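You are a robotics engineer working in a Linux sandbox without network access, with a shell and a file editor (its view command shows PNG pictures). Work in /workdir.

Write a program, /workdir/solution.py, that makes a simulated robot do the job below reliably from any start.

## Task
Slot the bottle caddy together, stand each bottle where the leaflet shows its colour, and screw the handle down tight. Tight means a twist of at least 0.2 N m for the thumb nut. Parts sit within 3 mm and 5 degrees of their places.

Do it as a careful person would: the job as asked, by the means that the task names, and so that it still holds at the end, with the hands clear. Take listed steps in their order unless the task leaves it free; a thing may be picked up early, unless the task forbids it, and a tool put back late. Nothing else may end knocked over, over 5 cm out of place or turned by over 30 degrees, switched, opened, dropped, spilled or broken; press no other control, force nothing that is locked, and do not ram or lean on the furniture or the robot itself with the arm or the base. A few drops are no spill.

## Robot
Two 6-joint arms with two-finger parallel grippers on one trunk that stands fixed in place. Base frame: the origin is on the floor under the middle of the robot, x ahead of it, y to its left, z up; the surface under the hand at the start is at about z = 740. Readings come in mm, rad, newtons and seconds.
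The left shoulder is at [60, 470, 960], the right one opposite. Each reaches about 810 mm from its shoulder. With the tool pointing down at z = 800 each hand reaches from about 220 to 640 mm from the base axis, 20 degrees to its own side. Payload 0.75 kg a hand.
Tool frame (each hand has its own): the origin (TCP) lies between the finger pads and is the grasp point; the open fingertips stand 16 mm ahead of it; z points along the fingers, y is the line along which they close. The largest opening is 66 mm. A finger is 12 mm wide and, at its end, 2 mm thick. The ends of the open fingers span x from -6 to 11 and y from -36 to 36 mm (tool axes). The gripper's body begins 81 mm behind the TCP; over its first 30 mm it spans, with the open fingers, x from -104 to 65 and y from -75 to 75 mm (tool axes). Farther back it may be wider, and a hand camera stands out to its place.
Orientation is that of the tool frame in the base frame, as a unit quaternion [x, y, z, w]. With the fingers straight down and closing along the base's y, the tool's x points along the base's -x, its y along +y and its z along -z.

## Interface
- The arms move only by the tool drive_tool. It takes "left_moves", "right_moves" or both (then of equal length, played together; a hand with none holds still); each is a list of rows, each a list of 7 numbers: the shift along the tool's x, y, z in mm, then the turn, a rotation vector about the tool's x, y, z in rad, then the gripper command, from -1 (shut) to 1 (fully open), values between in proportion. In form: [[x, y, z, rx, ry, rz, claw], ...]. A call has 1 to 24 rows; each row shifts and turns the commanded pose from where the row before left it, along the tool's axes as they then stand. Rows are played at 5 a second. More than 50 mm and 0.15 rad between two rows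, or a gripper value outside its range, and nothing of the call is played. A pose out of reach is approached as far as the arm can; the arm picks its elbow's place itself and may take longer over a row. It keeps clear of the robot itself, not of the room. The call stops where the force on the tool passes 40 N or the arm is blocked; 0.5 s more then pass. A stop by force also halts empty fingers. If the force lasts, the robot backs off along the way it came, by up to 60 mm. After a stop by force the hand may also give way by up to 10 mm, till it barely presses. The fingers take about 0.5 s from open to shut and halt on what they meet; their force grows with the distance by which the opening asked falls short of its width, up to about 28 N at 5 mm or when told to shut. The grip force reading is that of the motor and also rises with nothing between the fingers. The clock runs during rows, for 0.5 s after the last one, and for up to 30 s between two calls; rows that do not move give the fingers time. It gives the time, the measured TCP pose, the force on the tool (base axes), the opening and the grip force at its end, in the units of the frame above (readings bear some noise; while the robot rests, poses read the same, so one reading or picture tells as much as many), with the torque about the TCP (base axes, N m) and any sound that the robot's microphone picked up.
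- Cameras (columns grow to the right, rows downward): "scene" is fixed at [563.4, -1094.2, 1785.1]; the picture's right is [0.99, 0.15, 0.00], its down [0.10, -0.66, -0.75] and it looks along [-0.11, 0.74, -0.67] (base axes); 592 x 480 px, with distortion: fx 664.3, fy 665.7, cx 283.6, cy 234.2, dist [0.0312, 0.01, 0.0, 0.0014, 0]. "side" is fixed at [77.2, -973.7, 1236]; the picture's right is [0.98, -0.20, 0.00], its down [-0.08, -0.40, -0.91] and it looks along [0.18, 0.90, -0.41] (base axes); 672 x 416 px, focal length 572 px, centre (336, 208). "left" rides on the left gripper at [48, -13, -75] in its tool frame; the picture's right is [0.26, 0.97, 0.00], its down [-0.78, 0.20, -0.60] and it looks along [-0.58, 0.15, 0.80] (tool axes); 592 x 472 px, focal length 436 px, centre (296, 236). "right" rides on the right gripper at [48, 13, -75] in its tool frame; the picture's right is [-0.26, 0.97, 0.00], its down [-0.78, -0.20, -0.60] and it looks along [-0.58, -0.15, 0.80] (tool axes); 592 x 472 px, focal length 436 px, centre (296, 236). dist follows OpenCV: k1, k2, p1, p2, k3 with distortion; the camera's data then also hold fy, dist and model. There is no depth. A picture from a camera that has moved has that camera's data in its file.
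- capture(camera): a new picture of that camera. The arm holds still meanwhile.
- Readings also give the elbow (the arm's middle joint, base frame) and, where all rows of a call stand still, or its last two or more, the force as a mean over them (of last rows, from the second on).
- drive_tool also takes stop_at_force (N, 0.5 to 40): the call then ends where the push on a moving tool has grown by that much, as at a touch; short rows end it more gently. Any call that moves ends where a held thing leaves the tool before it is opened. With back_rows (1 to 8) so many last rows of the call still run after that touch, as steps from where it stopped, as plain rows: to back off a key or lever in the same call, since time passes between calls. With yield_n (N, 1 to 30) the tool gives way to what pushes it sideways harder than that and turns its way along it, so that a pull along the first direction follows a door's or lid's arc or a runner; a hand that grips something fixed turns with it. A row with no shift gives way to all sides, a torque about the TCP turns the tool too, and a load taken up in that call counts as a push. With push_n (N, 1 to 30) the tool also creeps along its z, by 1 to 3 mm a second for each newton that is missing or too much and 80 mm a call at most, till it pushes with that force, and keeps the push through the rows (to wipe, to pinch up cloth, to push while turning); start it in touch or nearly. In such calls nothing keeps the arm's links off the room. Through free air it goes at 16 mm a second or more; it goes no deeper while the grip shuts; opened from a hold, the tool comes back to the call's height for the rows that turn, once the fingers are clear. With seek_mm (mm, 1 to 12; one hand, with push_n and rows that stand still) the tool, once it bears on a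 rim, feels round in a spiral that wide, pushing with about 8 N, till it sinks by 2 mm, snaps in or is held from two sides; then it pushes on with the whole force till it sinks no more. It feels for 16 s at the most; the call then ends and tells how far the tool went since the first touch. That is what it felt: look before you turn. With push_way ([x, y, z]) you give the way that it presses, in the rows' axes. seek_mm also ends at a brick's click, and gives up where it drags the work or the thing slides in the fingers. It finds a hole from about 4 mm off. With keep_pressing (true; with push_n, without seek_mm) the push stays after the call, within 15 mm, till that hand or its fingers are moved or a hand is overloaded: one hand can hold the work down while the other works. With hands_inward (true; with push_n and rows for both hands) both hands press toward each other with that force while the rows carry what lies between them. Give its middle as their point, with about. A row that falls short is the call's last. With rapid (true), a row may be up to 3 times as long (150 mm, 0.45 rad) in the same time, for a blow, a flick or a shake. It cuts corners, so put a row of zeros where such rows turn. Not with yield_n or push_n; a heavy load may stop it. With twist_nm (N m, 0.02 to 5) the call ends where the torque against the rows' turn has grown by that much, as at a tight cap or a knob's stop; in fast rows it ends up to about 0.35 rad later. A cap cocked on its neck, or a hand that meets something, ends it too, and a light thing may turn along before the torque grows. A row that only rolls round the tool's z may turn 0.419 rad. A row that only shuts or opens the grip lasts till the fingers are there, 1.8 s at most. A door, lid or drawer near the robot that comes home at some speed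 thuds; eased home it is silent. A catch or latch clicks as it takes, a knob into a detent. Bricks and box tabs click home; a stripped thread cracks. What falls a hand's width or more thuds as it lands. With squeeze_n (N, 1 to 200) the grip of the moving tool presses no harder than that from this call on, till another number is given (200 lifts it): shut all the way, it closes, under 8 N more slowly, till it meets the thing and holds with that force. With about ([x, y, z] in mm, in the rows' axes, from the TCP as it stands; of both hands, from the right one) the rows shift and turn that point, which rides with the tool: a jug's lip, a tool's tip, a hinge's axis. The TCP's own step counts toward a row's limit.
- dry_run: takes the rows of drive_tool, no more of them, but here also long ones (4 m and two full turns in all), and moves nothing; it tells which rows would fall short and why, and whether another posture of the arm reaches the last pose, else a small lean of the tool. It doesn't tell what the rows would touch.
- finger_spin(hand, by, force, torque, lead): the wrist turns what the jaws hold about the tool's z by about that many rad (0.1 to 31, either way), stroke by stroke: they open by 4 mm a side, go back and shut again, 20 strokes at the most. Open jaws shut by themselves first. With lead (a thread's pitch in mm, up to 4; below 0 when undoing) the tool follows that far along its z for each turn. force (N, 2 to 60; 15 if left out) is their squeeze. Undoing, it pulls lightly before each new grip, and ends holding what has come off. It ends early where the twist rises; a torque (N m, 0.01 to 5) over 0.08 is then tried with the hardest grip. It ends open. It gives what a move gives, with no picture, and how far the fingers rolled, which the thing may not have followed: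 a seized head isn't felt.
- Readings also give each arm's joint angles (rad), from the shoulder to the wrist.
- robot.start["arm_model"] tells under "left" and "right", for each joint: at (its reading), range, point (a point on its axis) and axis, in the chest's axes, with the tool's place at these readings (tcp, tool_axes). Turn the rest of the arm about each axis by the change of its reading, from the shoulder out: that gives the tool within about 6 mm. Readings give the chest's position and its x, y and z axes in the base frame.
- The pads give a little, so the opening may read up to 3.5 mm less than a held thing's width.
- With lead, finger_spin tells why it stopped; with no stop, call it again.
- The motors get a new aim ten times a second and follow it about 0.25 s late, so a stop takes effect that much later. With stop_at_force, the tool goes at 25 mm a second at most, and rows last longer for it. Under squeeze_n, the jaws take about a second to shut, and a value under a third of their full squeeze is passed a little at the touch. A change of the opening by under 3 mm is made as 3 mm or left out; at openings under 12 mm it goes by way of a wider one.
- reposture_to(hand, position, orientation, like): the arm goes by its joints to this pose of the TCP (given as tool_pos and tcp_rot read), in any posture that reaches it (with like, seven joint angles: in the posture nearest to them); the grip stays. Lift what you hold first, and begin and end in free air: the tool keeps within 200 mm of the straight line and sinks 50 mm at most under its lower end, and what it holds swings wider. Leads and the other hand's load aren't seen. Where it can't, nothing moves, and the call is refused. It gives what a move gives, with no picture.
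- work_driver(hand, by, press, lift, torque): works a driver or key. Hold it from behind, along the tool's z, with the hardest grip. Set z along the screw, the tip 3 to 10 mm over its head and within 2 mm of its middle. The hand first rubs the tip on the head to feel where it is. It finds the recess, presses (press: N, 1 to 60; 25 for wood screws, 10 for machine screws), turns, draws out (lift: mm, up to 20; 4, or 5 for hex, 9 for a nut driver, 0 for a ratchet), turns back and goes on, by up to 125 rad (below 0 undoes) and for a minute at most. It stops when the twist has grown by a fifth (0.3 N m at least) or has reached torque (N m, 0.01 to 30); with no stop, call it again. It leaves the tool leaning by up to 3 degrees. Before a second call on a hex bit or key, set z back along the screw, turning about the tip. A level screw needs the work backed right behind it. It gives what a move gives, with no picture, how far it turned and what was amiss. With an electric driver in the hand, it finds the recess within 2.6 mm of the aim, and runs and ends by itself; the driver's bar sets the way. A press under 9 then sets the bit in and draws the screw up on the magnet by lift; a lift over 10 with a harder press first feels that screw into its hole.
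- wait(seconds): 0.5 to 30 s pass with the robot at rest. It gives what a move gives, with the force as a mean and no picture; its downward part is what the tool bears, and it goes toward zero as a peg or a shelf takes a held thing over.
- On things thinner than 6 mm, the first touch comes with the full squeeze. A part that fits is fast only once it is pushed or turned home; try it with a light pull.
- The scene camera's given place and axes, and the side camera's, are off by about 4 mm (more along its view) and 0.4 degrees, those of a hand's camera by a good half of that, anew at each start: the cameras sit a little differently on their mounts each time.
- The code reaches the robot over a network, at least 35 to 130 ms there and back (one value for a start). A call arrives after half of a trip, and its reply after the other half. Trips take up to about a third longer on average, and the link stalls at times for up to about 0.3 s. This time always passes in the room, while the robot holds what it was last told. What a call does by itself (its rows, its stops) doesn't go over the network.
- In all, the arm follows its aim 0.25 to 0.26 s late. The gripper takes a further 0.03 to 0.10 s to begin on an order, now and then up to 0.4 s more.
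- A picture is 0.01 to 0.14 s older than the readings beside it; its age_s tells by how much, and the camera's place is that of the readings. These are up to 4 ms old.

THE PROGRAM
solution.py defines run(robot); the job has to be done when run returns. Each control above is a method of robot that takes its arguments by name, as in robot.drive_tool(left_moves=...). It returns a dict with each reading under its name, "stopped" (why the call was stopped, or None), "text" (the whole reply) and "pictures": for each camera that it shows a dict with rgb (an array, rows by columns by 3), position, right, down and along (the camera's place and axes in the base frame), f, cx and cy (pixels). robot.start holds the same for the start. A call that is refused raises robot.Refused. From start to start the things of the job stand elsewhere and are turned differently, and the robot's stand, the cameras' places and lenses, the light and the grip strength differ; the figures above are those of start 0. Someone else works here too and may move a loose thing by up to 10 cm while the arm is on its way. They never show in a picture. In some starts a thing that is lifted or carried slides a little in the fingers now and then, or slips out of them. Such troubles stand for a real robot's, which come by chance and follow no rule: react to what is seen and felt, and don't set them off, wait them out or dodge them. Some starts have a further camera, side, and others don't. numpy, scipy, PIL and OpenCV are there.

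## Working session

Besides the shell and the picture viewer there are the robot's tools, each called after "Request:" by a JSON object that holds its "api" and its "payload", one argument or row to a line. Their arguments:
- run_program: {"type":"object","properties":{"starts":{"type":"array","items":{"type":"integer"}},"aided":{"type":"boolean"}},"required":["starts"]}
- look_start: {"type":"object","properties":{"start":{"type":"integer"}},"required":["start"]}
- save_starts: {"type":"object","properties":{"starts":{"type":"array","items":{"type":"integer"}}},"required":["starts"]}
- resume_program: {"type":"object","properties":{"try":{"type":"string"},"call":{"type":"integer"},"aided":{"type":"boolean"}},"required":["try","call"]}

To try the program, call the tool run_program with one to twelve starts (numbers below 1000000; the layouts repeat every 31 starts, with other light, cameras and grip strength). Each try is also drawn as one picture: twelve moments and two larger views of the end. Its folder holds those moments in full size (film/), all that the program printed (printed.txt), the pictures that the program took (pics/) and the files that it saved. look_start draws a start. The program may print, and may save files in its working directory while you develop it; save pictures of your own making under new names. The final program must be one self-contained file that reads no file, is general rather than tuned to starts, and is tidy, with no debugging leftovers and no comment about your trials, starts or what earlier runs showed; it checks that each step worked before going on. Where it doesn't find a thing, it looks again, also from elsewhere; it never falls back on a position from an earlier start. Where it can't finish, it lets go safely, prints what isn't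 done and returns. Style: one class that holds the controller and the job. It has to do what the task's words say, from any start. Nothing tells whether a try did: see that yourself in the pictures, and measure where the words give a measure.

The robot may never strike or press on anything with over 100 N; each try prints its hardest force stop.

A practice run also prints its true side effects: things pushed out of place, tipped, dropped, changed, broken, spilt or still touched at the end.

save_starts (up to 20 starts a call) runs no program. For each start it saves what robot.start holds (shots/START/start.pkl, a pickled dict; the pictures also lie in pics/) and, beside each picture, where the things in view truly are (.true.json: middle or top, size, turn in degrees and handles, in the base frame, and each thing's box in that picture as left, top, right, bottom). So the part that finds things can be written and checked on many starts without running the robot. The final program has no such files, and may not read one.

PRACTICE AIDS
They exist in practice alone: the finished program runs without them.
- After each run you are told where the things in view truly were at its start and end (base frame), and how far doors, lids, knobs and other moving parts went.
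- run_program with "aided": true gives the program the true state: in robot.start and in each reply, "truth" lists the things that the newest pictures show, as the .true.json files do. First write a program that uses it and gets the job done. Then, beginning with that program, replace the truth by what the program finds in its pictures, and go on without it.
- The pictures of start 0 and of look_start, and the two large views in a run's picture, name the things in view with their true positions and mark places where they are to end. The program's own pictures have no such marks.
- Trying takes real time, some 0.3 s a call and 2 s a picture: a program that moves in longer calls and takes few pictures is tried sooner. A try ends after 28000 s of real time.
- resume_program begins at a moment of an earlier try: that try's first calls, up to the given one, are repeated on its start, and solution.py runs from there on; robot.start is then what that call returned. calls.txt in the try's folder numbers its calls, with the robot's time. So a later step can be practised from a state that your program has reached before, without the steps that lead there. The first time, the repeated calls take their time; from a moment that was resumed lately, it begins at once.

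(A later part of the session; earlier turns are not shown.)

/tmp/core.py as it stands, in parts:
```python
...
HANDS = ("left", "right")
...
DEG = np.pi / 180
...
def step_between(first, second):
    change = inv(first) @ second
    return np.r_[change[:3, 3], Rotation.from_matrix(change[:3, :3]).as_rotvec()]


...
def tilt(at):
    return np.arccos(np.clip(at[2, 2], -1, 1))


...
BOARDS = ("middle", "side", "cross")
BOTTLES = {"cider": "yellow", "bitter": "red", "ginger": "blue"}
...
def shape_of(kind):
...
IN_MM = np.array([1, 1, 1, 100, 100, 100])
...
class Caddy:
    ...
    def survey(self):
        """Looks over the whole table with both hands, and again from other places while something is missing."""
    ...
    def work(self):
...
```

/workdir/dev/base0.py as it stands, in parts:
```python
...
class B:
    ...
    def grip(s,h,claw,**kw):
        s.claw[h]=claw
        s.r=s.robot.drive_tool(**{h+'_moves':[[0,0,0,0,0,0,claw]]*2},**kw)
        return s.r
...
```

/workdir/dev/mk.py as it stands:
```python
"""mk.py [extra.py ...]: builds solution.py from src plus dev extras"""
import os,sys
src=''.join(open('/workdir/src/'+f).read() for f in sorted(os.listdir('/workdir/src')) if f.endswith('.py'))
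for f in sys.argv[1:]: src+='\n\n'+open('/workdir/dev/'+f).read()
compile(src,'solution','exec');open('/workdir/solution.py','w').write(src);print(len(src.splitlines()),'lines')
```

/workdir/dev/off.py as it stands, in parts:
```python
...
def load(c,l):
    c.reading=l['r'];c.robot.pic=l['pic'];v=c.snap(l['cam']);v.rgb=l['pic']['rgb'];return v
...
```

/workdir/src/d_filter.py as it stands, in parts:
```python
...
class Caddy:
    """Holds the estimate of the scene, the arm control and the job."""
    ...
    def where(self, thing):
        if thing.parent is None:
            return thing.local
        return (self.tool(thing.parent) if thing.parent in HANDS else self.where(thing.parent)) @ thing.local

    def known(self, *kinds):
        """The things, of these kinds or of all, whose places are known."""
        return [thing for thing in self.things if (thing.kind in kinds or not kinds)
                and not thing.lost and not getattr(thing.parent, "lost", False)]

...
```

```bash
cd /workdir/dev && cat > dbg.py <<'E'
import pickle, io, time, zlib, base64, traceback
np.set_printoptions(precision=1, suppress=True, linewidth=200, legacy='1.25')
KINDS = ("frame", "stand", "leaflet", *BOARDS, *BOTTLES, "handle", "nut")
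class Pk(pickle.Pickler):
    def persistent_id(s, o):
        if isinstance(o, SimpleNamespace) and hasattr(o, 'planes'): return [k for k in KINDS if shape_of(k) is o][0]
class Un(pickle.Unpickler):
    def persistent_load(s, k): return shape_of(k)
def freeze(c):
    b = io.BytesIO(); d = {k: v for k, v in vars(c).items() if k in ('rng', 'covariance', 'arms', 'things', 'frame', 'stand', 'leaflet', 'cells', 'table', 'seats', 'optics')}
    d['reading'] = {k: v for k, v in c.reading.items() if k not in ('pictures', 'arm_model', 'truth')}
    Pk(b).dump(d); return zlib.compress(b.getvalue())
def thaw(c, b): vars(c).update(Un(io.BytesIO(zlib.decompress(b))).load())
class Spy:
    def __init__(s, robot):
        s.robot, s.start, s.Refused, s.n, s.out, s.pic, s.truth = robot, robot.start, robot.Refused, 0, open('log.txt', 'w'), None, None
    def say(s, *a): print(f'[{s.n}]', *a, file=s.out, flush=True)
    def __getattr__(s, name):
        def call(**k):
            r = getattr(s.robot, name)(**k); s.n += 1
            if name == 'capture': s.pic = r['pictures'][k['camera']]; s.truth = r.get('truth')
            else:
                h = k.get('hand') or ('left' if 'left_moves' in k else 'right')
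                extra = [l for l in r['text'].split('\n') if not l.startswith(('left_', 'right_', 't:', 'chest'))]
                s.say('   ', name[:6], h[0], len(k.get(h + '_moves', [])), {a: b for a, b in k.items() if a not in ('left_moves', 'right_moves', 'hand', 'position', 'orientation', 'like')} or '',
                      f"t{r['t']:.0f}", np.array(r[h + '_tool_pos']), 'F', np.array(r[h + '_contact_force']), 'Mz', r[h + '_moment'][2], 'w', r[h + '_width'], 'STOP ' + str(r['stopped']) if r['stopped'] else '', ' | '.join(extra)[:400])
            return r
        return call
class Debug(Caddy):
    def __init__(s, robot):
        Caddy.__init__(s, Spy(robot)); s.say = s.robot.say; s.looks = open('looks.pkl', 'wb'); s.count = 0; s.notes = []
        pickle.dump({k: v for k, v in robot.start.items() if k != 'pictures'} | {'pictures': {h: {**p, 'rgb': p['rgb'][:, :, :0]} for h, p in robot.start['pictures'].items() if h in HANDS}}, s.looks)
    def snap(s, hand):
        state = freeze(s); v = Caddy.snap(s, hand); p = s.robot.pic
        pickle.dump(dict(hand=hand, call=s.robot.n, state=state, truth=s.robot.truth, pic={**p, 'rgb': cv2.imencode('.png', p['rgb'])[1]}), s.looks); s.looks.flush()
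        v.number = s.count; s.count += 1; return v
    def look(s, hand):
        before = {t.slot: s.where(t) for t in s.known()}; s.notes = []; v = Caddy.look(s, hand); held = [a.held for a in s.arms.values() if a.held]
        s.say(f'  look#{v.number} {hand[0]}', ' '.join(s.notes), '| moved', [f"{t.kind[:3]}{step_between(before[t.slot], s.where(t)) * IN_MM}" for t in s.known() if t.slot in before and (t in held or norm(step_between(before[t.slot], s.where(t)) * IN_MM) > 2.5)]); return v
    def compare(s, v, t, *a, **k):
        r = Caddy.compare(s, v, t, *a, **k)
        if r and (s.last is None or r.fit > s.last.fit): s.last = r
        return r
    last = None
    def study(s, v, t):
        s.last = None; ok = Caddy.study(s, v, t)
        if s.last and (s.last.count > 40 or ok): s.notes.append(f"{'' if ok else '!'}{t.kind[:3]}{100 * s.last.fit:.0f}/{100 * s.last.colour:.0f}")
        return ok
    def misfit(s, t, at):
        r = Caddy.misfit(s, t, at); s.say('  misfit', t.kind, f'h{at[2, 3] - 740:.0f}', np.array(r), f'tilt {tilt(s.where(t)) / DEG:.1f}'); return r
def traced(name):
    def method(s, *a, **k):
        def show(x):
            if hasattr(x, 'grip'): return f"{x.thing.kind}{x.thing.slot} {x.hand} lean{np.degrees(np.arcsin(np.clip(norm(x.grip[:2, 2]), 0, 1))):.0f} cost{x.cost:.0f} at{s.where(x.thing)[:2, 3]}"
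            if hasattr(x, 'kind'): return f"{x.kind}{s.where(x)[:3, 3] if x.local is not None else ''}"
            return x if isinstance(x, str) else ''
        s.say(name.upper(), *map(show, a))
        if name in ('fill', 'park', 'drag', 'screw', 'deliver', 'make_workplace', 'hook'): open(f'state_{s.robot.n}_{name}.bin', 'wb').write(freeze(s))
        try: r = getattr(Caddy, name)(s, *a, **k)
        except RuntimeError as e: s.say(name, 'RAISED', e); raise
        if r is not None: s.say(name, '->', r)
        return r
    if hasattr(Caddy, name): setattr(Debug, name, method)
for name in ('survey', 'fill', 'park', 'pick', 'deliver', 'drag', 'relocate', 'find', 'screw', 'make_workplace', 'hook', 'recover'): traced(name)
def run(robot):
    c = Debug(robot); t0 = time.process_time()
    try: MAIN(c)
    except Exception: print(traceback.format_exc()[-700:]); c.say(traceback.format_exc())
    finally:
        open('state_end.bin', 'wb').write(freeze(c)); print('calls', c.robot.n, 'looks', c.count, 'cpu', round(time.process_time() - t0))
MAIN = lambda c: c.work()
E
cat > m_survey.py <<'E'
MAIN = lambda c: c.survey()
E
cd .. && python dev/mk.py dbg.py m_survey.py
```

```text
1746 lines
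```

Request:
{"api": "run_program", "payload": {
  "starts": [40,41,42,43,44,45,46,47,48,49,50,51]
}}

```text
start 40: the program did not end by itself; ended at 52 s after 32 calls; force stops 0; side effects: none; picture: runs/015_start40/film.png
truly, at the start (base frame, mm): caddy frame middle [508.0, -108.0, 834.0], turned -176.0 degrees; side board middle [408.0, 200.0, 779.0], turned -108.0 degrees; side board middle [444.0, 188.0, 779.0], turned -108.0 degrees; middle board middle [480.0, 176.0, 779.0], turned -108.0 degrees; cross board middle [516.0, 164.0, 779.0], turned -108.0 degrees; cross board middle [552.0, 152.0, 779.0], turned -108.0 degrees; bitter stubby bottle middle [539.0, -546.0, 812.0], turned 107.0 degrees; bitter stubby bottle middle [591.0, -304.0, 812.0], turned 60.0 degrees; cider stubby bottle middle [338.0, -463.0, 812.0], turned -120.0 degrees; cider stubby bottle middle [477.0, -318.0, 812.0], turned -93.0 degrees; ginger stubby bottle middle [566.0, -444.0, 812.0], turned -106.0 degrees; ginger stubby bottle middle [390.0, -562.0, 812.0], turned -36.0 degrees; handle bar middle [683.0, 285.0, 747.0], turned -90.0 degrees; thumb nut middle [352.0, -292.0, 747.0], turned -87.0 degrees; thumb nut middle [348.0, 53.0, 747.0], turned 40.0 degrees; board stand middle [480.0, 176.0, 751.0], turned -108.0 degrees
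truly, at the end (base frame, mm): caddy frame middle [508.0, -108.0, 834.0], turned -176.0 degrees; side board middle [408.0, 200.0, 779.0], turned -108.0 degrees; side board middle [444.0, 188.0, 779.0], turned -108.0 degrees; middle board middle [480.0, 176.0, 779.0], turned -108.0 degrees; cross board middle [516.0, 164.0, 779.0], turned -108.0 degrees; cross board middle [552.0, 152.0, 779.0], turned -108.0 degrees; bitter stubby bottle middle [539.0, -546.0, 812.0], turned 107.0 degrees; bitter stubby bottle middle [591.0, -304.0, 812.0], turned 60.0 degrees; cider stubby bottle middle [338.0, -463.0, 812.0], turned -120.0 degrees; cider stubby bottle middle [477.0, -318.0, 812.0], turned -93.0 degrees; ginger stubby bottle middle [566.0, -444.0, 812.0], turned -106.0 degrees; ginger stubby bottle middle [390.0, -562.0, 812.0], turned -36.0 degrees; handle bar middle [683.0, 285.0, 747.0], turned -90.0 degrees; thumb nut middle [352.0, -292.0, 747.0], turned -87.0 degrees; thumb nut middle [348.0, 53.0, 747.0], turned 40.0 degrees

start 41: the program ran to its end; ended at 51 s after 32 calls; force stops 0; side effects: none; picture: runs/015_start41/film.png
truly, at the start (base frame, mm): caddy frame middle [544.0, -16.0, 834.0], turned -166.0 degrees; side board middle [420.0, 315.0, 779.0], turned -116.0 degrees; side board middle [454.0, 298.0, 779.0], turned -116.0 degrees; middle board middle [488.0, 282.0, 779.0], turned -116.0 degrees; cross board middle [523.0, 265.0, 779.0], turned -116.0 degrees; cross board middle [557.0, 248.0, 779.0], turned -116.0 degrees; bitter stubby bottle middle [606.0, -218.0, 812.0], turned 76.0 degrees; bitter stubby bottle middle [304.0, -318.0, 812.0], turned 34.0 degrees; cider stubby bottle middle [308.0,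 -421.0, 812.0], turned 54.0 degrees; cider stubby bottle middle [564.0, -321.0, 812.0], turned -147.0 degrees; ginger stubby bottle middle [351.0, 96.0, 812.0], turned -43.0 degrees; ginger stubby bottle middle [340.0, -209.0, 812.0], turned -133.0 degrees; handle bar middle [715.0, 300.0, 747.0], turned 88.0 degrees; thumb nut middle [489.0, -181.0, 747.0], turned 78.0 degrees; thumb nut middle [412.0, -155.0, 747.0], turned 175.0 degrees; board stand middle [488.0, 282.0, 751.0], turned -116.0 degrees
truly, at the end (base frame, mm): caddy frame middle [544.0, -16.0, 834.0], turned -166.0 degrees; side board middle [420.0, 315.0, 779.0], turned -116.0 degrees; side board middle [454.0, 298.0, 779.0], turned -116.0 degrees; middle board middle [488.0, 282.0, 779.0], turned -116.0 degrees; cross board middle [523.0, 265.0, 779.0], turned -116.0 degrees; cross board middle [557.0, 248.0, 779.0], turned -116.0 degrees; bitter stubby bottle middle [606.0, -218.0, 812.0], turned 76.0 degrees; bitter stubby bottle middle [304.0, -318.0, 812.0], turned 34.0 degrees; cider stubby bottle middle [308.0, -421.0, 812.0], turned 54.0 degrees; cider stubby bottle middle [564.0, -321.0, 812.0], turned -147.0 degrees; ginger stubby bottle middle [351.0, 96.0, 812.0], turned -43.0 degrees; ginger stubby bottle middle [340.0, -209.0, 812.0], turned -133.0 degrees; handle bar middle [715.0, 300.0, 747.0], turned 88.0 degrees; thumb nut middle [489.0, -181.0, 747.0], turned 78.0 degrees
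calls 32 looks 14 cpu 37

start 42: the program did not end by itself; ended at 50 s after 32 calls; force stops 0; side effects: none; picture: runs/015_start42/film.png
truly, at the start (base frame, mm): caddy frame middle [549.0, -20.0, 834.0], turned 11.0 degrees; side board middle [301.0, 323.0, 779.0], turned -72.0 degrees; side board middle [337.0, 335.0, 779.0], turned -72.0 degrees; middle board middle [373.0, 347.0, 779.0], turned -72.0 degrees; cross board middle [409.0, 358.0, 779.0], turned -72.0 degrees; cross board middle [445.0, 370.0, 779.0], turned -72.0 degrees; bitter stubby bottle middle [460.0, -360.0, 812.0], turned 67.0 degrees; bitter stubby bottle middle [375.0, -274.0, 812.0], turned 80.0 degrees; cider stubby bottle middle [683.0, -274.0, 812.0], turned -169.0 degrees; cider stubby bottle middle [312.0, 25.0, 812.0], turned 37.0 degrees; ginger stubby bottle middle [398.0, 133.0, 812.0], turned -49.0 degrees; ginger stubby bottle middle [352.0, -105.0, 812.0], turned -3.0 degrees; handle bar middle [507.0, 387.0, 747.0], turned -86.0 degrees; thumb nut middle [314.0, 144.0, 747.0], turned 83.0 degrees; thumb nut middle [690.0, -147.0, 747.0], turned -176.0 degrees; board stand middle [373.0, 347.0, 751.0], turned -72.0 degrees
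truly, at the end (base frame, mm): caddy frame middle [549.0, -20.0, 834.0], turned 11.0 degrees; side board middle [301.0, 323.0, 779.0], turned -72.0 degrees; side board middle [337.0, 335.0, 779.0], turned -72.0 degrees; middle board middle [373.0, 347.0, 779.0], turned -72.0 degrees; cross board middle [409.0, 358.0, 779.0], turned -72.0 degrees; cross board middle [445.0, 370.0, 779.0], turned -72.0 degrees; bitter stubby bottle middle [460.0, -360.0, 812.0], turned 67.0 degrees; bitter stubby bottle middle [375.0, -274.0, 812.0], turned 80.0 degrees; cider stubby bottle middle [683.0, -274.0, 812.0], turned -169.0 degrees; cider stubby bottle middle [312.0, 25.0, 812.0], turned 37.0 degrees; ginger stubby bottle middle [398.0, 133.0, 812.0], turned -49.0 degrees; ginger stubby bottle middle [352.0, -105.0, 812.0], turned -3.0 degrees; handle bar middle [507.0, 387.0, 747.0], turned -86.0 degrees; thumb nut middle [314.0, 144.0, 747.0], turned 83.0 degrees; thumb nut middle [690.0, -147.0, 747.0], turned -176.0 degrees; board stand middle [373.0, 347.0, 751.0], turned -72.0 degrees

start 43: the program did not end by itself; ended at 52 s after 32 calls; force stops 0; side effects: none; picture: runs/015_start43/film.png
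truly, at the start (base frame, mm): caddy frame middle [580.0, -68.0, 834.0], turned 169.0 degrees; side board middle [256.0, 169.0, 779.0], turned -78.0 degrees; side board middle [294.0, 177.0, 779.0], turned -78.0 degrees; middle board middle [331.0, 185.0, 779.0], turned -78.0 degrees; cross board middle [368.0, 193.0, 779.0], turned -78.0 degrees; cross board middle [405.0, 201.0, 779.0], turned -78.0 degrees; bitter stubby bottle middle [521.0, -304.0, 812.0], turned -12.0 degrees; bitter stubby bottle middle [576.0, -436.0, 812.0], turned -153.0 degrees; cider stubby bottle middle [405.0, -528.0, 812.0], turned 26.0 degrees; cider stubby bottle middle [420.0, -232.0, 812.0], turned -3.0 degrees; ginger stubby bottle middle [369.0, 11.0, 812.0], turned 62.0 degrees; ginger stubby bottle middle [346.0, -304.0, 812.0], turned -86.0 degrees; handle bar middle [513.0, 293.0, 747.0], turned 99.0 degrees; thumb nut middle [246.0, -248.0, 747.0], turned 130.0 degrees; thumb nut middle [287.0, -378.0, 747.0], turned -172.0 degrees; board stand middle [331.0, 185.0, 751.0], turned -78.0 degrees
truly, at the end (base frame, mm): caddy frame middle [580.0, -68.0, 834.0], turned 169.0 degrees; side board middle [256.0, 169.0, 779.0], turned -78.0 degrees; side board middle [294.0, 177.0, 779.0], turned -78.0 degrees; middle board middle [331.0, 185.0, 779.0], turned -78.0 degrees; cross board middle [368.0, 193.0, 779.0], turned -78.0 degrees; cross board middle [405.0, 201.0, 779.0], turned -78.0 degrees; bitter stubby bottle middle [521.0, -304.0, 812.0], turned -12.0 degrees; bitter stubby bottle middle [576.0, -436.0, 812.0], turned -153.0 degrees; cider stubby bottle middle [405.0, -528.0, 812.0], turned 26.0 degrees; cider stubby bottle middle [420.0, -232.0, 812.0],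 turned -3.0 degrees; ginger stubby bottle middle [369.0, 11.0, 812.0], turned 62.0 degrees; ginger stubby bottle middle [346.0, -304.0, 812.0], turned -86.0 degrees; handle bar middle [513.0, 293.0, 747.0], turned 99.0 degrees; thumb nut middle [246.0, -248.0, 747.0], turned 130.0 degrees; thumb nut middle [287.0, -378.0, 747.0], turned -172.0 degrees

start 44: the program did not end by itself; ended at 53 s after 32 calls; force stops 0; side effects: none; picture: runs/015_start44/film.png
truly, at the start (base frame, mm): caddy frame middle [471.0, -13.0, 834.0], turned 80.0 degrees; side board middle [402.0, 340.0, 779.0], turned -110.0 degrees; side board middle [438.0, 327.0, 779.0], turned -110.0 degrees; middle board middle [474.0, 314.0, 779.0], turned -110.0 degrees; cross board middle [509.0, 301.0, 779.0], turned -110.0 degrees; cross board middle [545.0, 287.0, 779.0], turned -110.0 degrees; bitter stubby bottle middle [212.0, -254.0, 812.0], turned -11.0 degrees; bitter stubby bottle middle [376.0, -376.0, 812.0], turned 152.0 degrees; cider stubby bottle middle [284.0, -446.0, 812.0], turned 71.0 degrees; cider stubby bottle middle [414.0, -226.0, 812.0], turned -72.0 degrees; ginger stubby bottle middle [290.0, -52.0, 812.0], turned -175.0 degrees; ginger stubby bottle middle [303.0, -310.0, 812.0], turned 171.0 degrees; handle bar middle [663.0, 255.0, 747.0], turned -103.0 degrees; thumb nut middle [617.0, 57.0, 747.0], turned 109.0 degrees; thumb nut middle [332.0, 102.0, 747.0], turned -110.0 degrees; board stand middle [474.0, 314.0, 751.0], turned -110.0 degrees
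truly, at the end (base frame, mm): caddy frame middle [471.0, -13.0, 834.0], turned 80.0 degrees; side board middle [402.0, 340.0, 779.0], turned -110.0 degrees; side board middle [438.0, 327.0, 779.0], turned -110.0 degrees; middle board middle [474.0, 314.0, 779.0], turned -110.0 degrees; cross board middle [509.0, 301.0, 779.0], turned -110.0 degrees; cross board middle [545.0, 287.0, 779.0], turned -110.0 degrees; bitter stubby bottle middle [212.0, -254.0, 812.0], turned -11.0 degrees; bitter stubby bottle middle [376.0, -376.0, 812.0], turned 152.0 degrees; cider stubby bottle middle [284.0, -446.0, 812.0], turned 71.0 degrees; cider stubby bottle middle [414.0, -226.0, 812.0], turned -72.0 degrees; ginger stubby bottle middle [290.0, -52.0, 812.0], turned -175.0 degrees; ginger stubby bottle middle [303.0, -310.0, 812.0], turned 171.0 degrees; handle bar middle [663.0, 255.0, 747.0], turned -103.0 degrees; thumb nut middle [617.0, 57.0, 747.0], turned 109.0 degrees; thumb nut middle [332.0, 102.0, 747.0], turned -110.0 degrees; board stand middle [474.0, 314.0, 751.0], turned -110.0 degrees

start 45: the program ran to its end; ended at 51 s after 32 calls; force stops 0; side effects: none; picture: runs/015_start45/film.png
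truly, at the start (base frame, mm): caddy frame middle [459.0, 141.0, 834.0], turned 4.0 degrees; side board middle [308.0, 347.0, 779.0], turned -94.0 degrees; side board middle [346.0, 345.0, 779.0], turned -94.0 degrees; middle board middle [384.0, 342.0, 779.0], turned -94.0 degrees; cross board middle [421.0, 340.0, 779.0], turned -94.0 degrees; cross board middle [459.0, 337.0, 779.0], turned -94.0 degrees; bitter stubby bottle middle [579.0, -349.0, 812.0], turned -8.0 degrees; bitter stubby bottle middle [591.0, -37.0, 812.0], turned 159.0 degrees; cider stubby bottle middle [425.0, -251.0, 812.0], turned 35.0 degrees; cider stubby bottle middle [357.0, -349.0, 812.0], turned -173.0 degrees; ginger stubby bottle middle [460.0, -63.0, 812.0], turned 38.0 degrees; ginger stubby bottle middle [692.0, -212.0, 812.0], turned -17.0 degrees; handle bar middle [610.0, 395.0, 747.0], turned 106.0 degrees; thumb nut middle [478.0, -146.0, 747.0], turned -6.0 degrees; thumb nut middle [333.0, -47.0, 747.0], turned 8.0 degrees; board stand middle [384.0, 342.0, 751.0], turned -94.0 degrees
truly, at the end (base frame, mm): caddy frame middle [459.0, 141.0, 834.0], turned 4.0 degrees; side board middle [308.0, 347.0, 779.0], turned -94.0 degrees; side board middle [346.0, 345.0, 779.0], turned -94.0 degrees; middle board middle [384.0, 342.0, 779.0], turned -94.0 degrees; cross board middle [421.0, 340.0, 779.0], turned -94.0 degrees; cross board middle [459.0, 337.0, 779.0], turned -94.0 degrees; bitter stubby bottle middle [579.0, -349.0, 812.0], turned -8.0 degrees; bitter stubby bottle middle [591.0, -37.0, 812.0], turned 159.0 degrees; cider stubby bottle middle [425.0, -251.0, 812.0], turned 35.0 degrees; cider stubby bottle middle [357.0, -349.0, 812.0], turned -173.0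 degrees; ginger stubby bottle middle [460.0, -63.0, 812.0], turned 38.0 degrees; ginger stubby bottle middle [692.0, -212.0, 812.0], turned -17.0 degrees; handle bar middle [610.0, 395.0, 747.0], turned 106.0 degrees; thumb nut middle [478.0, -146.0, 747.0], turned -6.0 degrees; thumb nut middle [333.0, -47.0, 747.0], turned 8.0 degrees; board stand middle [384.0, 342.0, 751.0], turned -94.0 degrees
calls 32 looks 14 cpu 36

start 46: the program did not end by itself; ended at 50 s after 32 calls; force stops 0; side effects: none; picture: runs/015_start46/film.png
truly, at the start (base frame, mm): caddy frame middle [601.0, 55.0, 834.0], turned -74.0 degrees; side board middle [427.0, 384.0, 779.0], turned -93.0 degrees; side board middle [465.0, 382.0, 779.0], turned -93.0 degrees; middle board middle [503.0, 380.0, 779.0], turned -93.0 degrees; cross board middle [541.0, 378.0, 779.0], turned -93.0 degrees; cross board middle [579.0, 377.0, 779.0], turned -93.0 degrees; bitter stubby bottle middle [370.0, -207.0, 812.0], turned 23.0 degrees; bitter stubby bottle middle [571.0, -439.0, 812.0], turned 86.0 degrees; cider stubby bottle middle [472.0, -326.0, 812.0], turned 44.0 degrees; cider stubby bottle middle [678.0, -153.0, 812.0], turned 150.0 degrees; ginger stubby bottle middle [526.0, -133.0, 812.0], turned 49.0 degrees; ginger stubby bottle middle [574.0, -310.0, 812.0], turned 11.0 degrees; handle bar middle [671.0, 330.0, 747.0], turned -88.0 degrees; thumb nut middle [448.0, -5.0, 747.0], turned -115.0 degrees; thumb nut middle [573.0, 239.0, 747.0], turned -15.0 degrees; board stand middle [503.0, 380.0, 751.0], turned -93.0 degrees
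truly, at the end (base frame, mm): caddy frame middle [601.0, 55.0, 834.0], turned -74.0 degrees; side board middle [427.0, 384.0, 779.0], turned -93.0 degrees; side board middle [465.0, 382.0, 779.0], turned -93.0 degrees; middle board middle [503.0, 380.0, 779.0], turned -93.0 degrees; cross board middle [541.0, 378.0, 779.0], turned -93.0 degrees; cross board middle [579.0, 377.0, 779.0], turned -93.0 degrees; bitter stubby bottle middle [370.0, -207.0, 812.0], turned 23.0 degrees; bitter stubby bottle middle [571.0, -439.0, 812.0], turned 86.0 degrees; cider stubby bottle middle [472.0, -326.0, 812.0], turned 44.0 degrees; cider stubby bottle middle [678.0, -153.0, 812.0], turned 150.0 degrees; ginger stubby bottle middle [526.0, -133.0, 812.0], turned 49.0 degrees; ginger stubby bottle middle [574.0, -310.0, 812.0], turned 11.0 degrees; handle bar middle [671.0, 330.0, 747.0], turned -88.0 degrees; thumb nut middle [448.0, -5.0, 747.0], turned -115.0 degrees; thumb nut middle [573.0, 239.0, 747.0], turned -15.0 degrees; board stand middle [503.0, 380.0, 751.0], turned -93.0 degrees

start 47: the program ran to its end; ended at 52 s after 32 calls; force stops 0; side effects: none; picture: runs/015_start47/film.png
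truly, at the start (base frame, mm): caddy frame middle [468.0, -35.0, 834.0], turned 76.0 degrees; side board middle [339.0, 297.0, 779.0], turned -111.0 degrees; side board middle [375.0, 283.0, 779.0], turned -111.0 degrees; middle board middle [410.0, 269.0, 779.0], turned -111.0 degrees; cross board middle [445.0, 255.0, 779.0], turned -111.0 degrees; cross board middle [481.0, 241.0, 779.0], turned -111.0 degrees; bitter stubby bottle middle [284.0, -415.0, 812.0], turned 66.0 degrees; bitter stubby bottle middle [542.0, -332.0, 812.0], turned 61.0 degrees; cider stubby bottle middle [302.0, -520.0, 812.0], turned 156.0 degrees; cider stubby bottle middle [529.0, -238.0, 812.0], turned 161.0 degrees; ginger stubby bottle middle [383.0, -238.0, 812.0], turned 13.0 degrees; ginger stubby bottle middle [281.0, -178.0, 812.0], turned -73.0 degrees; handle bar middle [551.0, 230.0, 747.0], turned -102.0 degrees; thumb nut middle [249.0, -57.0, 747.0], turned -66.0 degrees; thumb nut middle [363.0, 97.0, 747.0], turned 160.0 degrees; board stand middle [410.0, 269.0, 751.0], turned -111.0 degrees
truly, at the end (base frame, mm): caddy frame middle [468.0, -35.0, 834.0], turned 76.0 degrees; side board middle [339.0, 297.0, 779.0], turned -111.0 degrees; side board middle [375.0, 283.0, 779.0], turned -111.0 degrees; middle board middle [410.0, 269.0, 779.0], turned -111.0 degrees; cross board middle [445.0, 255.0, 779.0], turned -111.0 degrees; cross board middle [481.0, 241.0, 779.0], turned -111.0 degrees; bitter stubby bottle middle [284.0, -415.0, 812.0], turned 66.0 degrees; bitter stubby bottle middle [542.0, -332.0, 812.0], turned 61.0 degrees; cider stubby bottle middle [302.0, -520.0, 812.0], turned 156.0 degrees; cider stubby bottle middle [529.0, -238.0, 812.0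], turned 161.0 degrees; ginger stubby bottle middle [383.0, -238.0, 812.0], turned 13.0 degrees; ginger stubby bottle middle [281.0, -178.0, 812.0], turned -73.0 degrees; handle bar middle [551.0, 230.0, 747.0], turned -102.0 degrees; thumb nut middle [249.0, -57.0, 747.0], turned -66.0 degrees; thumb nut middle [363.0, 97.0, 747.0], turned 160.0 degrees; board stand middle [410.0, 269.0, 751.0], turned -111.0 degrees
calls 32 looks 14 cpu 35

start 48: the program ran to its end; ended at 53 s after 32 calls; force stops 0; side effects: none; picture: runs/015_start48/film.png
truly, at the start (base frame, mm): caddy frame middle [514.0, 61.0, 834.0], turned 108.0 degrees; side board middle [233.0, 291.0, 779.0], turned -72.0 degrees; side board middle [269.0, 303.0, 779.0], turned -72.0 degrees; middle board middle [305.0, 315.0, 779.0], turned -72.0 degrees; cross board middle [341.0, 327.0, 779.0], turned -72.0 degrees; cross board middle [377.0, 339.0, 779.0], turned -72.0 degrees; bitter stubby bottle middle [400.0, -347.0, 812.0], turned -62.0 degrees; bitter stubby bottle middle [403.0, -167.0, 812.0], turned 152.0 degrees; cider stubby bottle middle [277.0, -65.0, 812.0], turned -8.0 degrees; cider stubby bottle middle [540.0, -128.0, 812.0], turned 8.0 degrees; ginger stubby bottle middle [310.0, 36.0, 812.0], turned -180.0 degrees; ginger stubby bottle middle [356.0, -497.0, 812.0], turned -149.0 degrees; handle bar middle [498.0, 417.0, 747.0], turned -85.0 degrees; thumb nut middle [310.0, 131.0, 747.0], turned 52.0 degrees; thumb nut middle [368.0, -39.0, 747.0], turned 49.0 degrees; board stand middle [305.0, 315.0, 751.0], turned -72.0 degrees
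truly, at the end (base frame, mm): caddy frame middle [514.0, 61.0, 834.0], turned 108.0 degrees; side board middle [233.0, 291.0, 779.0], turned -72.0 degrees; side board middle [269.0, 303.0, 779.0], turned -72.0 degrees; middle board middle [305.0, 315.0, 779.0], turned -72.0 degrees; cross board middle [341.0, 327.0, 779.0], turned -72.0 degrees; cross board middle [377.0, 339.0, 779.0], turned -72.0 degrees; bitter stubby bottle middle [400.0, -347.0, 812.0], turned -62.0 degrees; bitter stubby bottle middle [403.0, -167.0, 812.0], turned 152.0 degrees; cider stubby bottle middle [277.0, -65.0, 812.0], turned -8.0 degrees; cider stubby bottle middle [540.0, -128.0, 812.0], turned 8.0 degrees; ginger stubby bottle middle [310.0, 36.0, 812.0], turned -180.0 degrees; ginger stubby bottle middle [356.0, -497.0, 812.0], turned -149.0 degrees; handle bar middle [498.0, 417.0, 747.0], turned -85.0 degrees; thumb nut middle [310.0, 131.0, 747.0], turned 52.0 degrees; thumb nut middle [368.0, -39.0, 747.0], turned 49.0 degrees; board stand middle [305.0, 315.0, 751.0], turned -72.0 degrees
calls 32 looks 14 cpu 32

start 49: the program ran to its end; ended at 53 s after 32 calls; force stops 0; side effects: none; picture: runs/015_start49/film.png
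truly, at the start (base frame, mm): caddy frame middle [522.0, -112.0, 834.0], turned 42.0 degrees; side board middle [419.0, 234.0, 779.0], turned -88.0 degrees; side board middle [457.0, 235.0, 779.0], turned -88.0 degrees; middle board middle [495.0, 236.0, 779.0], turned -88.0 degrees; cross board middle [533.0, 238.0, 779.0], turned -88.0 degrees; cross board middle [571.0, 239.0, 779.0], turned -88.0 degrees; bitter stubby bottle middle [255.0, -361.0, 812.0], turned -132.0 degrees; bitter stubby bottle middle [583.0, -324.0, 812.0], turned 92.0 degrees; cider stubby bottle middle [362.0, -351.0, 812.0], turned 92.0 degrees; cider stubby bottle middle [326.0, -543.0, 812.0], turned 22.0 degrees; ginger stubby bottle middle [297.0, -239.0, 812.0], turned -57.0 degrees; ginger stubby bottle middle [487.0, -365.0, 812.0], turned -32.0 degrees; handle bar middle [623.0, 170.0, 747.0], turned -100.0 degrees; thumb nut middle [365.0, -10.0, 747.0], turned 106.0 degrees; thumb nut middle [500.0, 87.0, 747.0], turned -131.0 degrees; board stand middle [495.0, 236.0, 751.0], turned -88.0 degrees
truly, at the end (base frame, mm): caddy frame middle [522.0, -112.0, 834.0], turned 42.0 degrees; side board middle [419.0, 234.0, 779.0], turned -88.0 degrees; side board middle [457.0, 235.0, 779.0], turned -88.0 degrees; middle board middle [495.0, 236.0, 779.0], turned -88.0 degrees; cross board middle [533.0, 238.0, 779.0], turned -88.0 degrees; cross board middle [571.0, 239.0, 779.0], turned -88.0 degrees; bitter stubby bottle middle [255.0, -361.0, 812.0], turned -132.0 degrees; bitter stubby bottle middle [583.0, -324.0, 812.0], turned 92.0 degrees; cider stubby bottle middle [362.0, -351.0, 812.0], turned 92.0 degrees; cider stubby bottle middle [326.0, -543.0, 812.0],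 turned 22.0 degrees; ginger stubby bottle middle [297.0, -239.0, 812.0], turned -57.0 degrees; ginger stubby bottle middle [487.0, -365.0, 812.0], turned -32.0 degrees; handle bar middle [623.0, 170.0, 747.0], turned -100.0 degrees; thumb nut middle [365.0, -10.0, 747.0], turned 106.0 degrees; thumb nut middle [500.0, 87.0, 747.0], turned -131.0 degrees
calls 32 looks 14 cpu 33

start 50: the program ran to its end; ended at 52 s after 32 calls; force stops 0; side effects: none; picture: runs/015_start50/film.png
truly, at the start (base frame, mm): caddy frame middle [443.0, 38.0, 834.0], turned -92.0 degrees; side board middle [340.0, 308.0, 779.0], turned -93.0 degrees; side board middle [378.0, 305.0, 779.0], turned -93.0 degrees; middle board middle [416.0, 303.0, 779.0], turned -93.0 degrees; cross board middle [454.0, 301.0, 779.0], turned -93.0 degrees; cross board middle [492.0, 299.0, 779.0], turned -93.0 degrees; bitter stubby bottle middle [427.0, -288.0, 812.0], turned 116.0 degrees; bitter stubby bottle middle [526.0, -374.0, 812.0], turned -87.0 degrees; cider stubby bottle middle [443.0, -455.0, 812.0], turned -17.0 degrees; cider stubby bottle middle [405.0, -147.0, 812.0], turned -108.0 degrees; ginger stubby bottle middle [574.0, -184.0, 812.0], turned -48.0 degrees; ginger stubby bottle middle [287.0, -137.0, 812.0], turned 43.0 degrees; handle bar middle [597.0, 251.0, 747.0], turned 84.0 degrees; thumb nut middle [273.0, 292.0, 747.0], turned -62.0 degrees; thumb nut middle [289.0, 76.0, 747.0], turned -18.0 degrees; board stand middle [416.0, 303.0, 751.0], turned -93.0 degrees
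truly, at the end (base frame, mm): caddy frame middle [443.0, 38.0, 834.0], turned -92.0 degrees; side board middle [340.0, 308.0, 779.0], turned -93.0 degrees; side board middle [378.0, 305.0, 779.0], turned -93.0 degrees; middle board middle [416.0, 303.0, 779.0], turned -93.0 degrees; cross board middle [454.0, 301.0, 779.0], turned -93.0 degrees; cross board middle [492.0, 299.0, 779.0], turned -93.0 degrees; bitter stubby bottle middle [427.0, -288.0, 812.0], turned 116.0 degrees; bitter stubby bottle middle [526.0, -374.0, 812.0], turned -87.0 degrees; cider stubby bottle middle [443.0, -455.0, 812.0], turned -17.0 degrees; cider stubby bottle middle [405.0, -147.0, 812.0], turned -108.0 degrees; ginger stubby bottle middle [574.0, -184.0, 812.0], turned -48.0 degrees; ginger stubby bottle middle [287.0, -137.0, 812.0], turned 43.0 degrees; handle bar middle [597.0, 251.0, 747.0], turned 84.0 degrees; thumb nut middle [273.0, 292.0, 747.0], turned -62.0 degrees; thumb nut middle [289.0, 76.0, 747.0], turned -18.0 degrees; board stand middle [416.0, 303.0, 751.0], turned -93.0 degrees
calls 32 looks 14 cpu 37

start 51: the program did not end by itself; ended at 52 s after 32 calls; force stops 0; side effects: none; picture: runs/015_start51/film.png
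truly, at the start (base frame, mm): caddy frame middle [431.0, -19.0, 834.0], turned 155.0 degrees; side board middle [311.0, 311.0, 779.0], turned -98.0 degrees; side board middle [349.0, 306.0, 779.0], turned -98.0 degrees; middle board middle [386.0, 300.0, 779.0], turned -98.0 degrees; cross board middle [424.0, 295.0, 779.0], turned -98.0 degrees; cross board middle [462.0, 290.0, 779.0], turned -98.0 degrees; bitter stubby bottle middle [656.0, -183.0, 812.0], turned -34.0 degrees; bitter stubby bottle middle [508.0, -264.0, 812.0], turned -146.0 degrees; cider stubby bottle middle [353.0, -437.0, 812.0], turned 174.0 degrees; cider stubby bottle middle [362.0, -344.0, 812.0], turned 86.0 degrees; ginger stubby bottle middle [363.0, -221.0, 812.0], turned 52.0 degrees; ginger stubby bottle middle [559.0, -437.0, 812.0], turned -80.0 degrees; handle bar middle [626.0, 277.0, 747.0], turned 123.0 degrees; thumb nut middle [560.0, 142.0, 747.0], turned -69.0 degrees; thumb nut middle [377.0, 166.0, 747.0], turned 75.0 degrees; board stand middle [386.0, 300.0, 751.0], turned -98.0 degrees
truly, at the end (base frame, mm): caddy frame middle [431.0, -19.0, 834.0], turned 155.0 degrees; side board middle [311.0, 311.0, 779.0], turned -98.0 degrees; side board middle [349.0, 306.0, 779.0], turned -98.0 degrees; middle board middle [386.0, 300.0, 779.0], turned -98.0 degrees; cross board middle [424.0, 295.0, 779.0], turned -98.0 degrees; cross board middle [462.0, 290.0, 779.0], turned -98.0 degrees; bitter stubby bottle middle [656.0, -183.0, 812.0], turned -34.0 degrees; bitter stubby bottle middle [508.0, -264.0, 812.0], turned -146.0 degrees; cider stubby bottle middle [353.0, -437.0, 812.0], turned 174.0 degrees; cider stubby bottle middle [362.0, -344.0, 812.0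], turned 86.0 degrees; ginger stubby bottle middle [363.0, -221.0, 812.0], turned 52.0 degrees; ginger stubby bottle middle [559.0, -437.0, 812.0], turned -80.0 degrees; handle bar middle [626.0, 277.0, 747.0], turned 123.0 degrees; thumb nut middle [560.0, 142.0, 747.0], turned -69.0 degrees; thumb nut middle [377.0, 166.0, 747.0], turned 75.0 degrees; board stand middle [386.0, 300.0, 751.0], turned -98.0 degrees
```

```bash
cd /workdir; ls runs | tail -20; for s in 40 42 41; do echo == $s; ls -la runs/015_start$s; tail -5 runs/015_start$s/printed.txt; tail -3 runs/015_start$s/calls.txt; tail -5 runs/015_start$s/log.txt; done; free -m
```

```text
013_start1
013_start2
013_start4
013_start5
013_start6
014_start7
014_start8
014_start9
015_start40
015_start41
015_start42
015_start43
015_start44
015_start45
015_start46
015_start47
015_start48
015_start49
015_start50
015_start51
== 40
total 6436
drwxr-xr-x  4 agent agent    4096 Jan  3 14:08 .
drwxr-xr-x 39 agent agent    4096 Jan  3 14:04 ..
-rw-r--r--  1 agent agent     620 Jan  1  1970 calls.txt
drwxr-xr-x  2 agent agent    4096 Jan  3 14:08 film
-rw-r--r--  1 agent agent  948019 Jan  1  1970 film.png
-rw-r--r--  1 agent agent    2819 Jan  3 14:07 log.txt
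-rw-r--r--  1 agent agent 5520111 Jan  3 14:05 looks.pkl
drwxr-xr-x  2 agent agent    4096 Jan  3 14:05 pics
-rw-r--r--  1 agent agent       0 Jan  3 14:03 printed.txt
-rw-r--r--  1 agent agent   92361 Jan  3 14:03 solution.py
30 48.4 s capture
31 51.4 s drive_tool
32 51.5 s capture
[32] FIND cider 
[32] find -> True
[32] FIND cider 
[32] find -> True
[32] FIND handle 
== 42
total 6336
drwxr-xr-x  4 agent agent    4096 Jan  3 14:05 .
drwxr-xr-x 39 agent agent    4096 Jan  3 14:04 ..
-rw-r--r--  1 agent agent     620 Jan  1  1970 calls.txt
drwxr-xr-x  2 agent agent    4096 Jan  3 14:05 film
-rw-r--r--  1 agent agent 1043479 Jan  1  1970 film.png
-rw-r--r--  1 agent agent    2572 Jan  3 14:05 log.txt
-rw-r--r--  1 agent agent 5322514 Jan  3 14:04 looks.pkl
drwxr-xr-x  2 agent agent    4096 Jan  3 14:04 pics
-rw-r--r--  1 agent agent       0 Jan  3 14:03 printed.txt
-rw-r--r--  1 agent agent   92361 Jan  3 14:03 solution.py
30 47.2 s capture
31 50.1 s drive_tool
32 50.1 s capture
[29]     drive_ l 15  t47 [ 447.4  378.8 1078.6] F [ 2.5 -1.4  1.3] Mz -0.01 w 65.9  left joints allow a turn about the tool's z of: [2.269, -3.665]
[31]     drive_ l 11  t50 [ 419.1  381.5 1061.7] F [ 2.1 -1.7  1.2] Mz 0.02 w 65.9  left joints allow a turn about the tool's z of: [3.316, -2.618]
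[32] FIND frame 
[32] find -> True
[32] FIND stand 
== 41
total 6512
drwxr-xr-x  4 agent agent    4096 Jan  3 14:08 .
drwxr-xr-x 39 agent agent    4096 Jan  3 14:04 ..
-rw-r--r--  1 agent agent     620 Jan  1  1970 calls.txt
drwxr-xr-x  2 agent agent    4096 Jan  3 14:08 film
-rw-r--r--  1 agent agent  970921 Jan  1  1970 film.png
-rw-r--r--  1 agent agent    2916 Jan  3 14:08 log.txt
-rw-r--r--  1 agent agent 5432532 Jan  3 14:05 looks.pkl
drwxr-xr-x  2 agent agent    4096 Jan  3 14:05 pics
-rw-r--r--  1 agent agent      25 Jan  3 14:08 printed.txt
-rw-r--r--  1 agent agent   92361 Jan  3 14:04 solution.py
-rw-r--r--  1 agent agent  133900 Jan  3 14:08 state_end.bin
calls 32 looks 14 cpu 37
30 48.4 s capture
31 51.3 s drive_tool
32 51.3 s capture
[32] find -> True
[32] FIND nut 
[32] find -> True
[32] FIND nut 
[32] find -> True
               total        used        free      shared  buff/cache   available
Mem:            3984         347        3588          13         267        3636
Swap:              0           0           0
```

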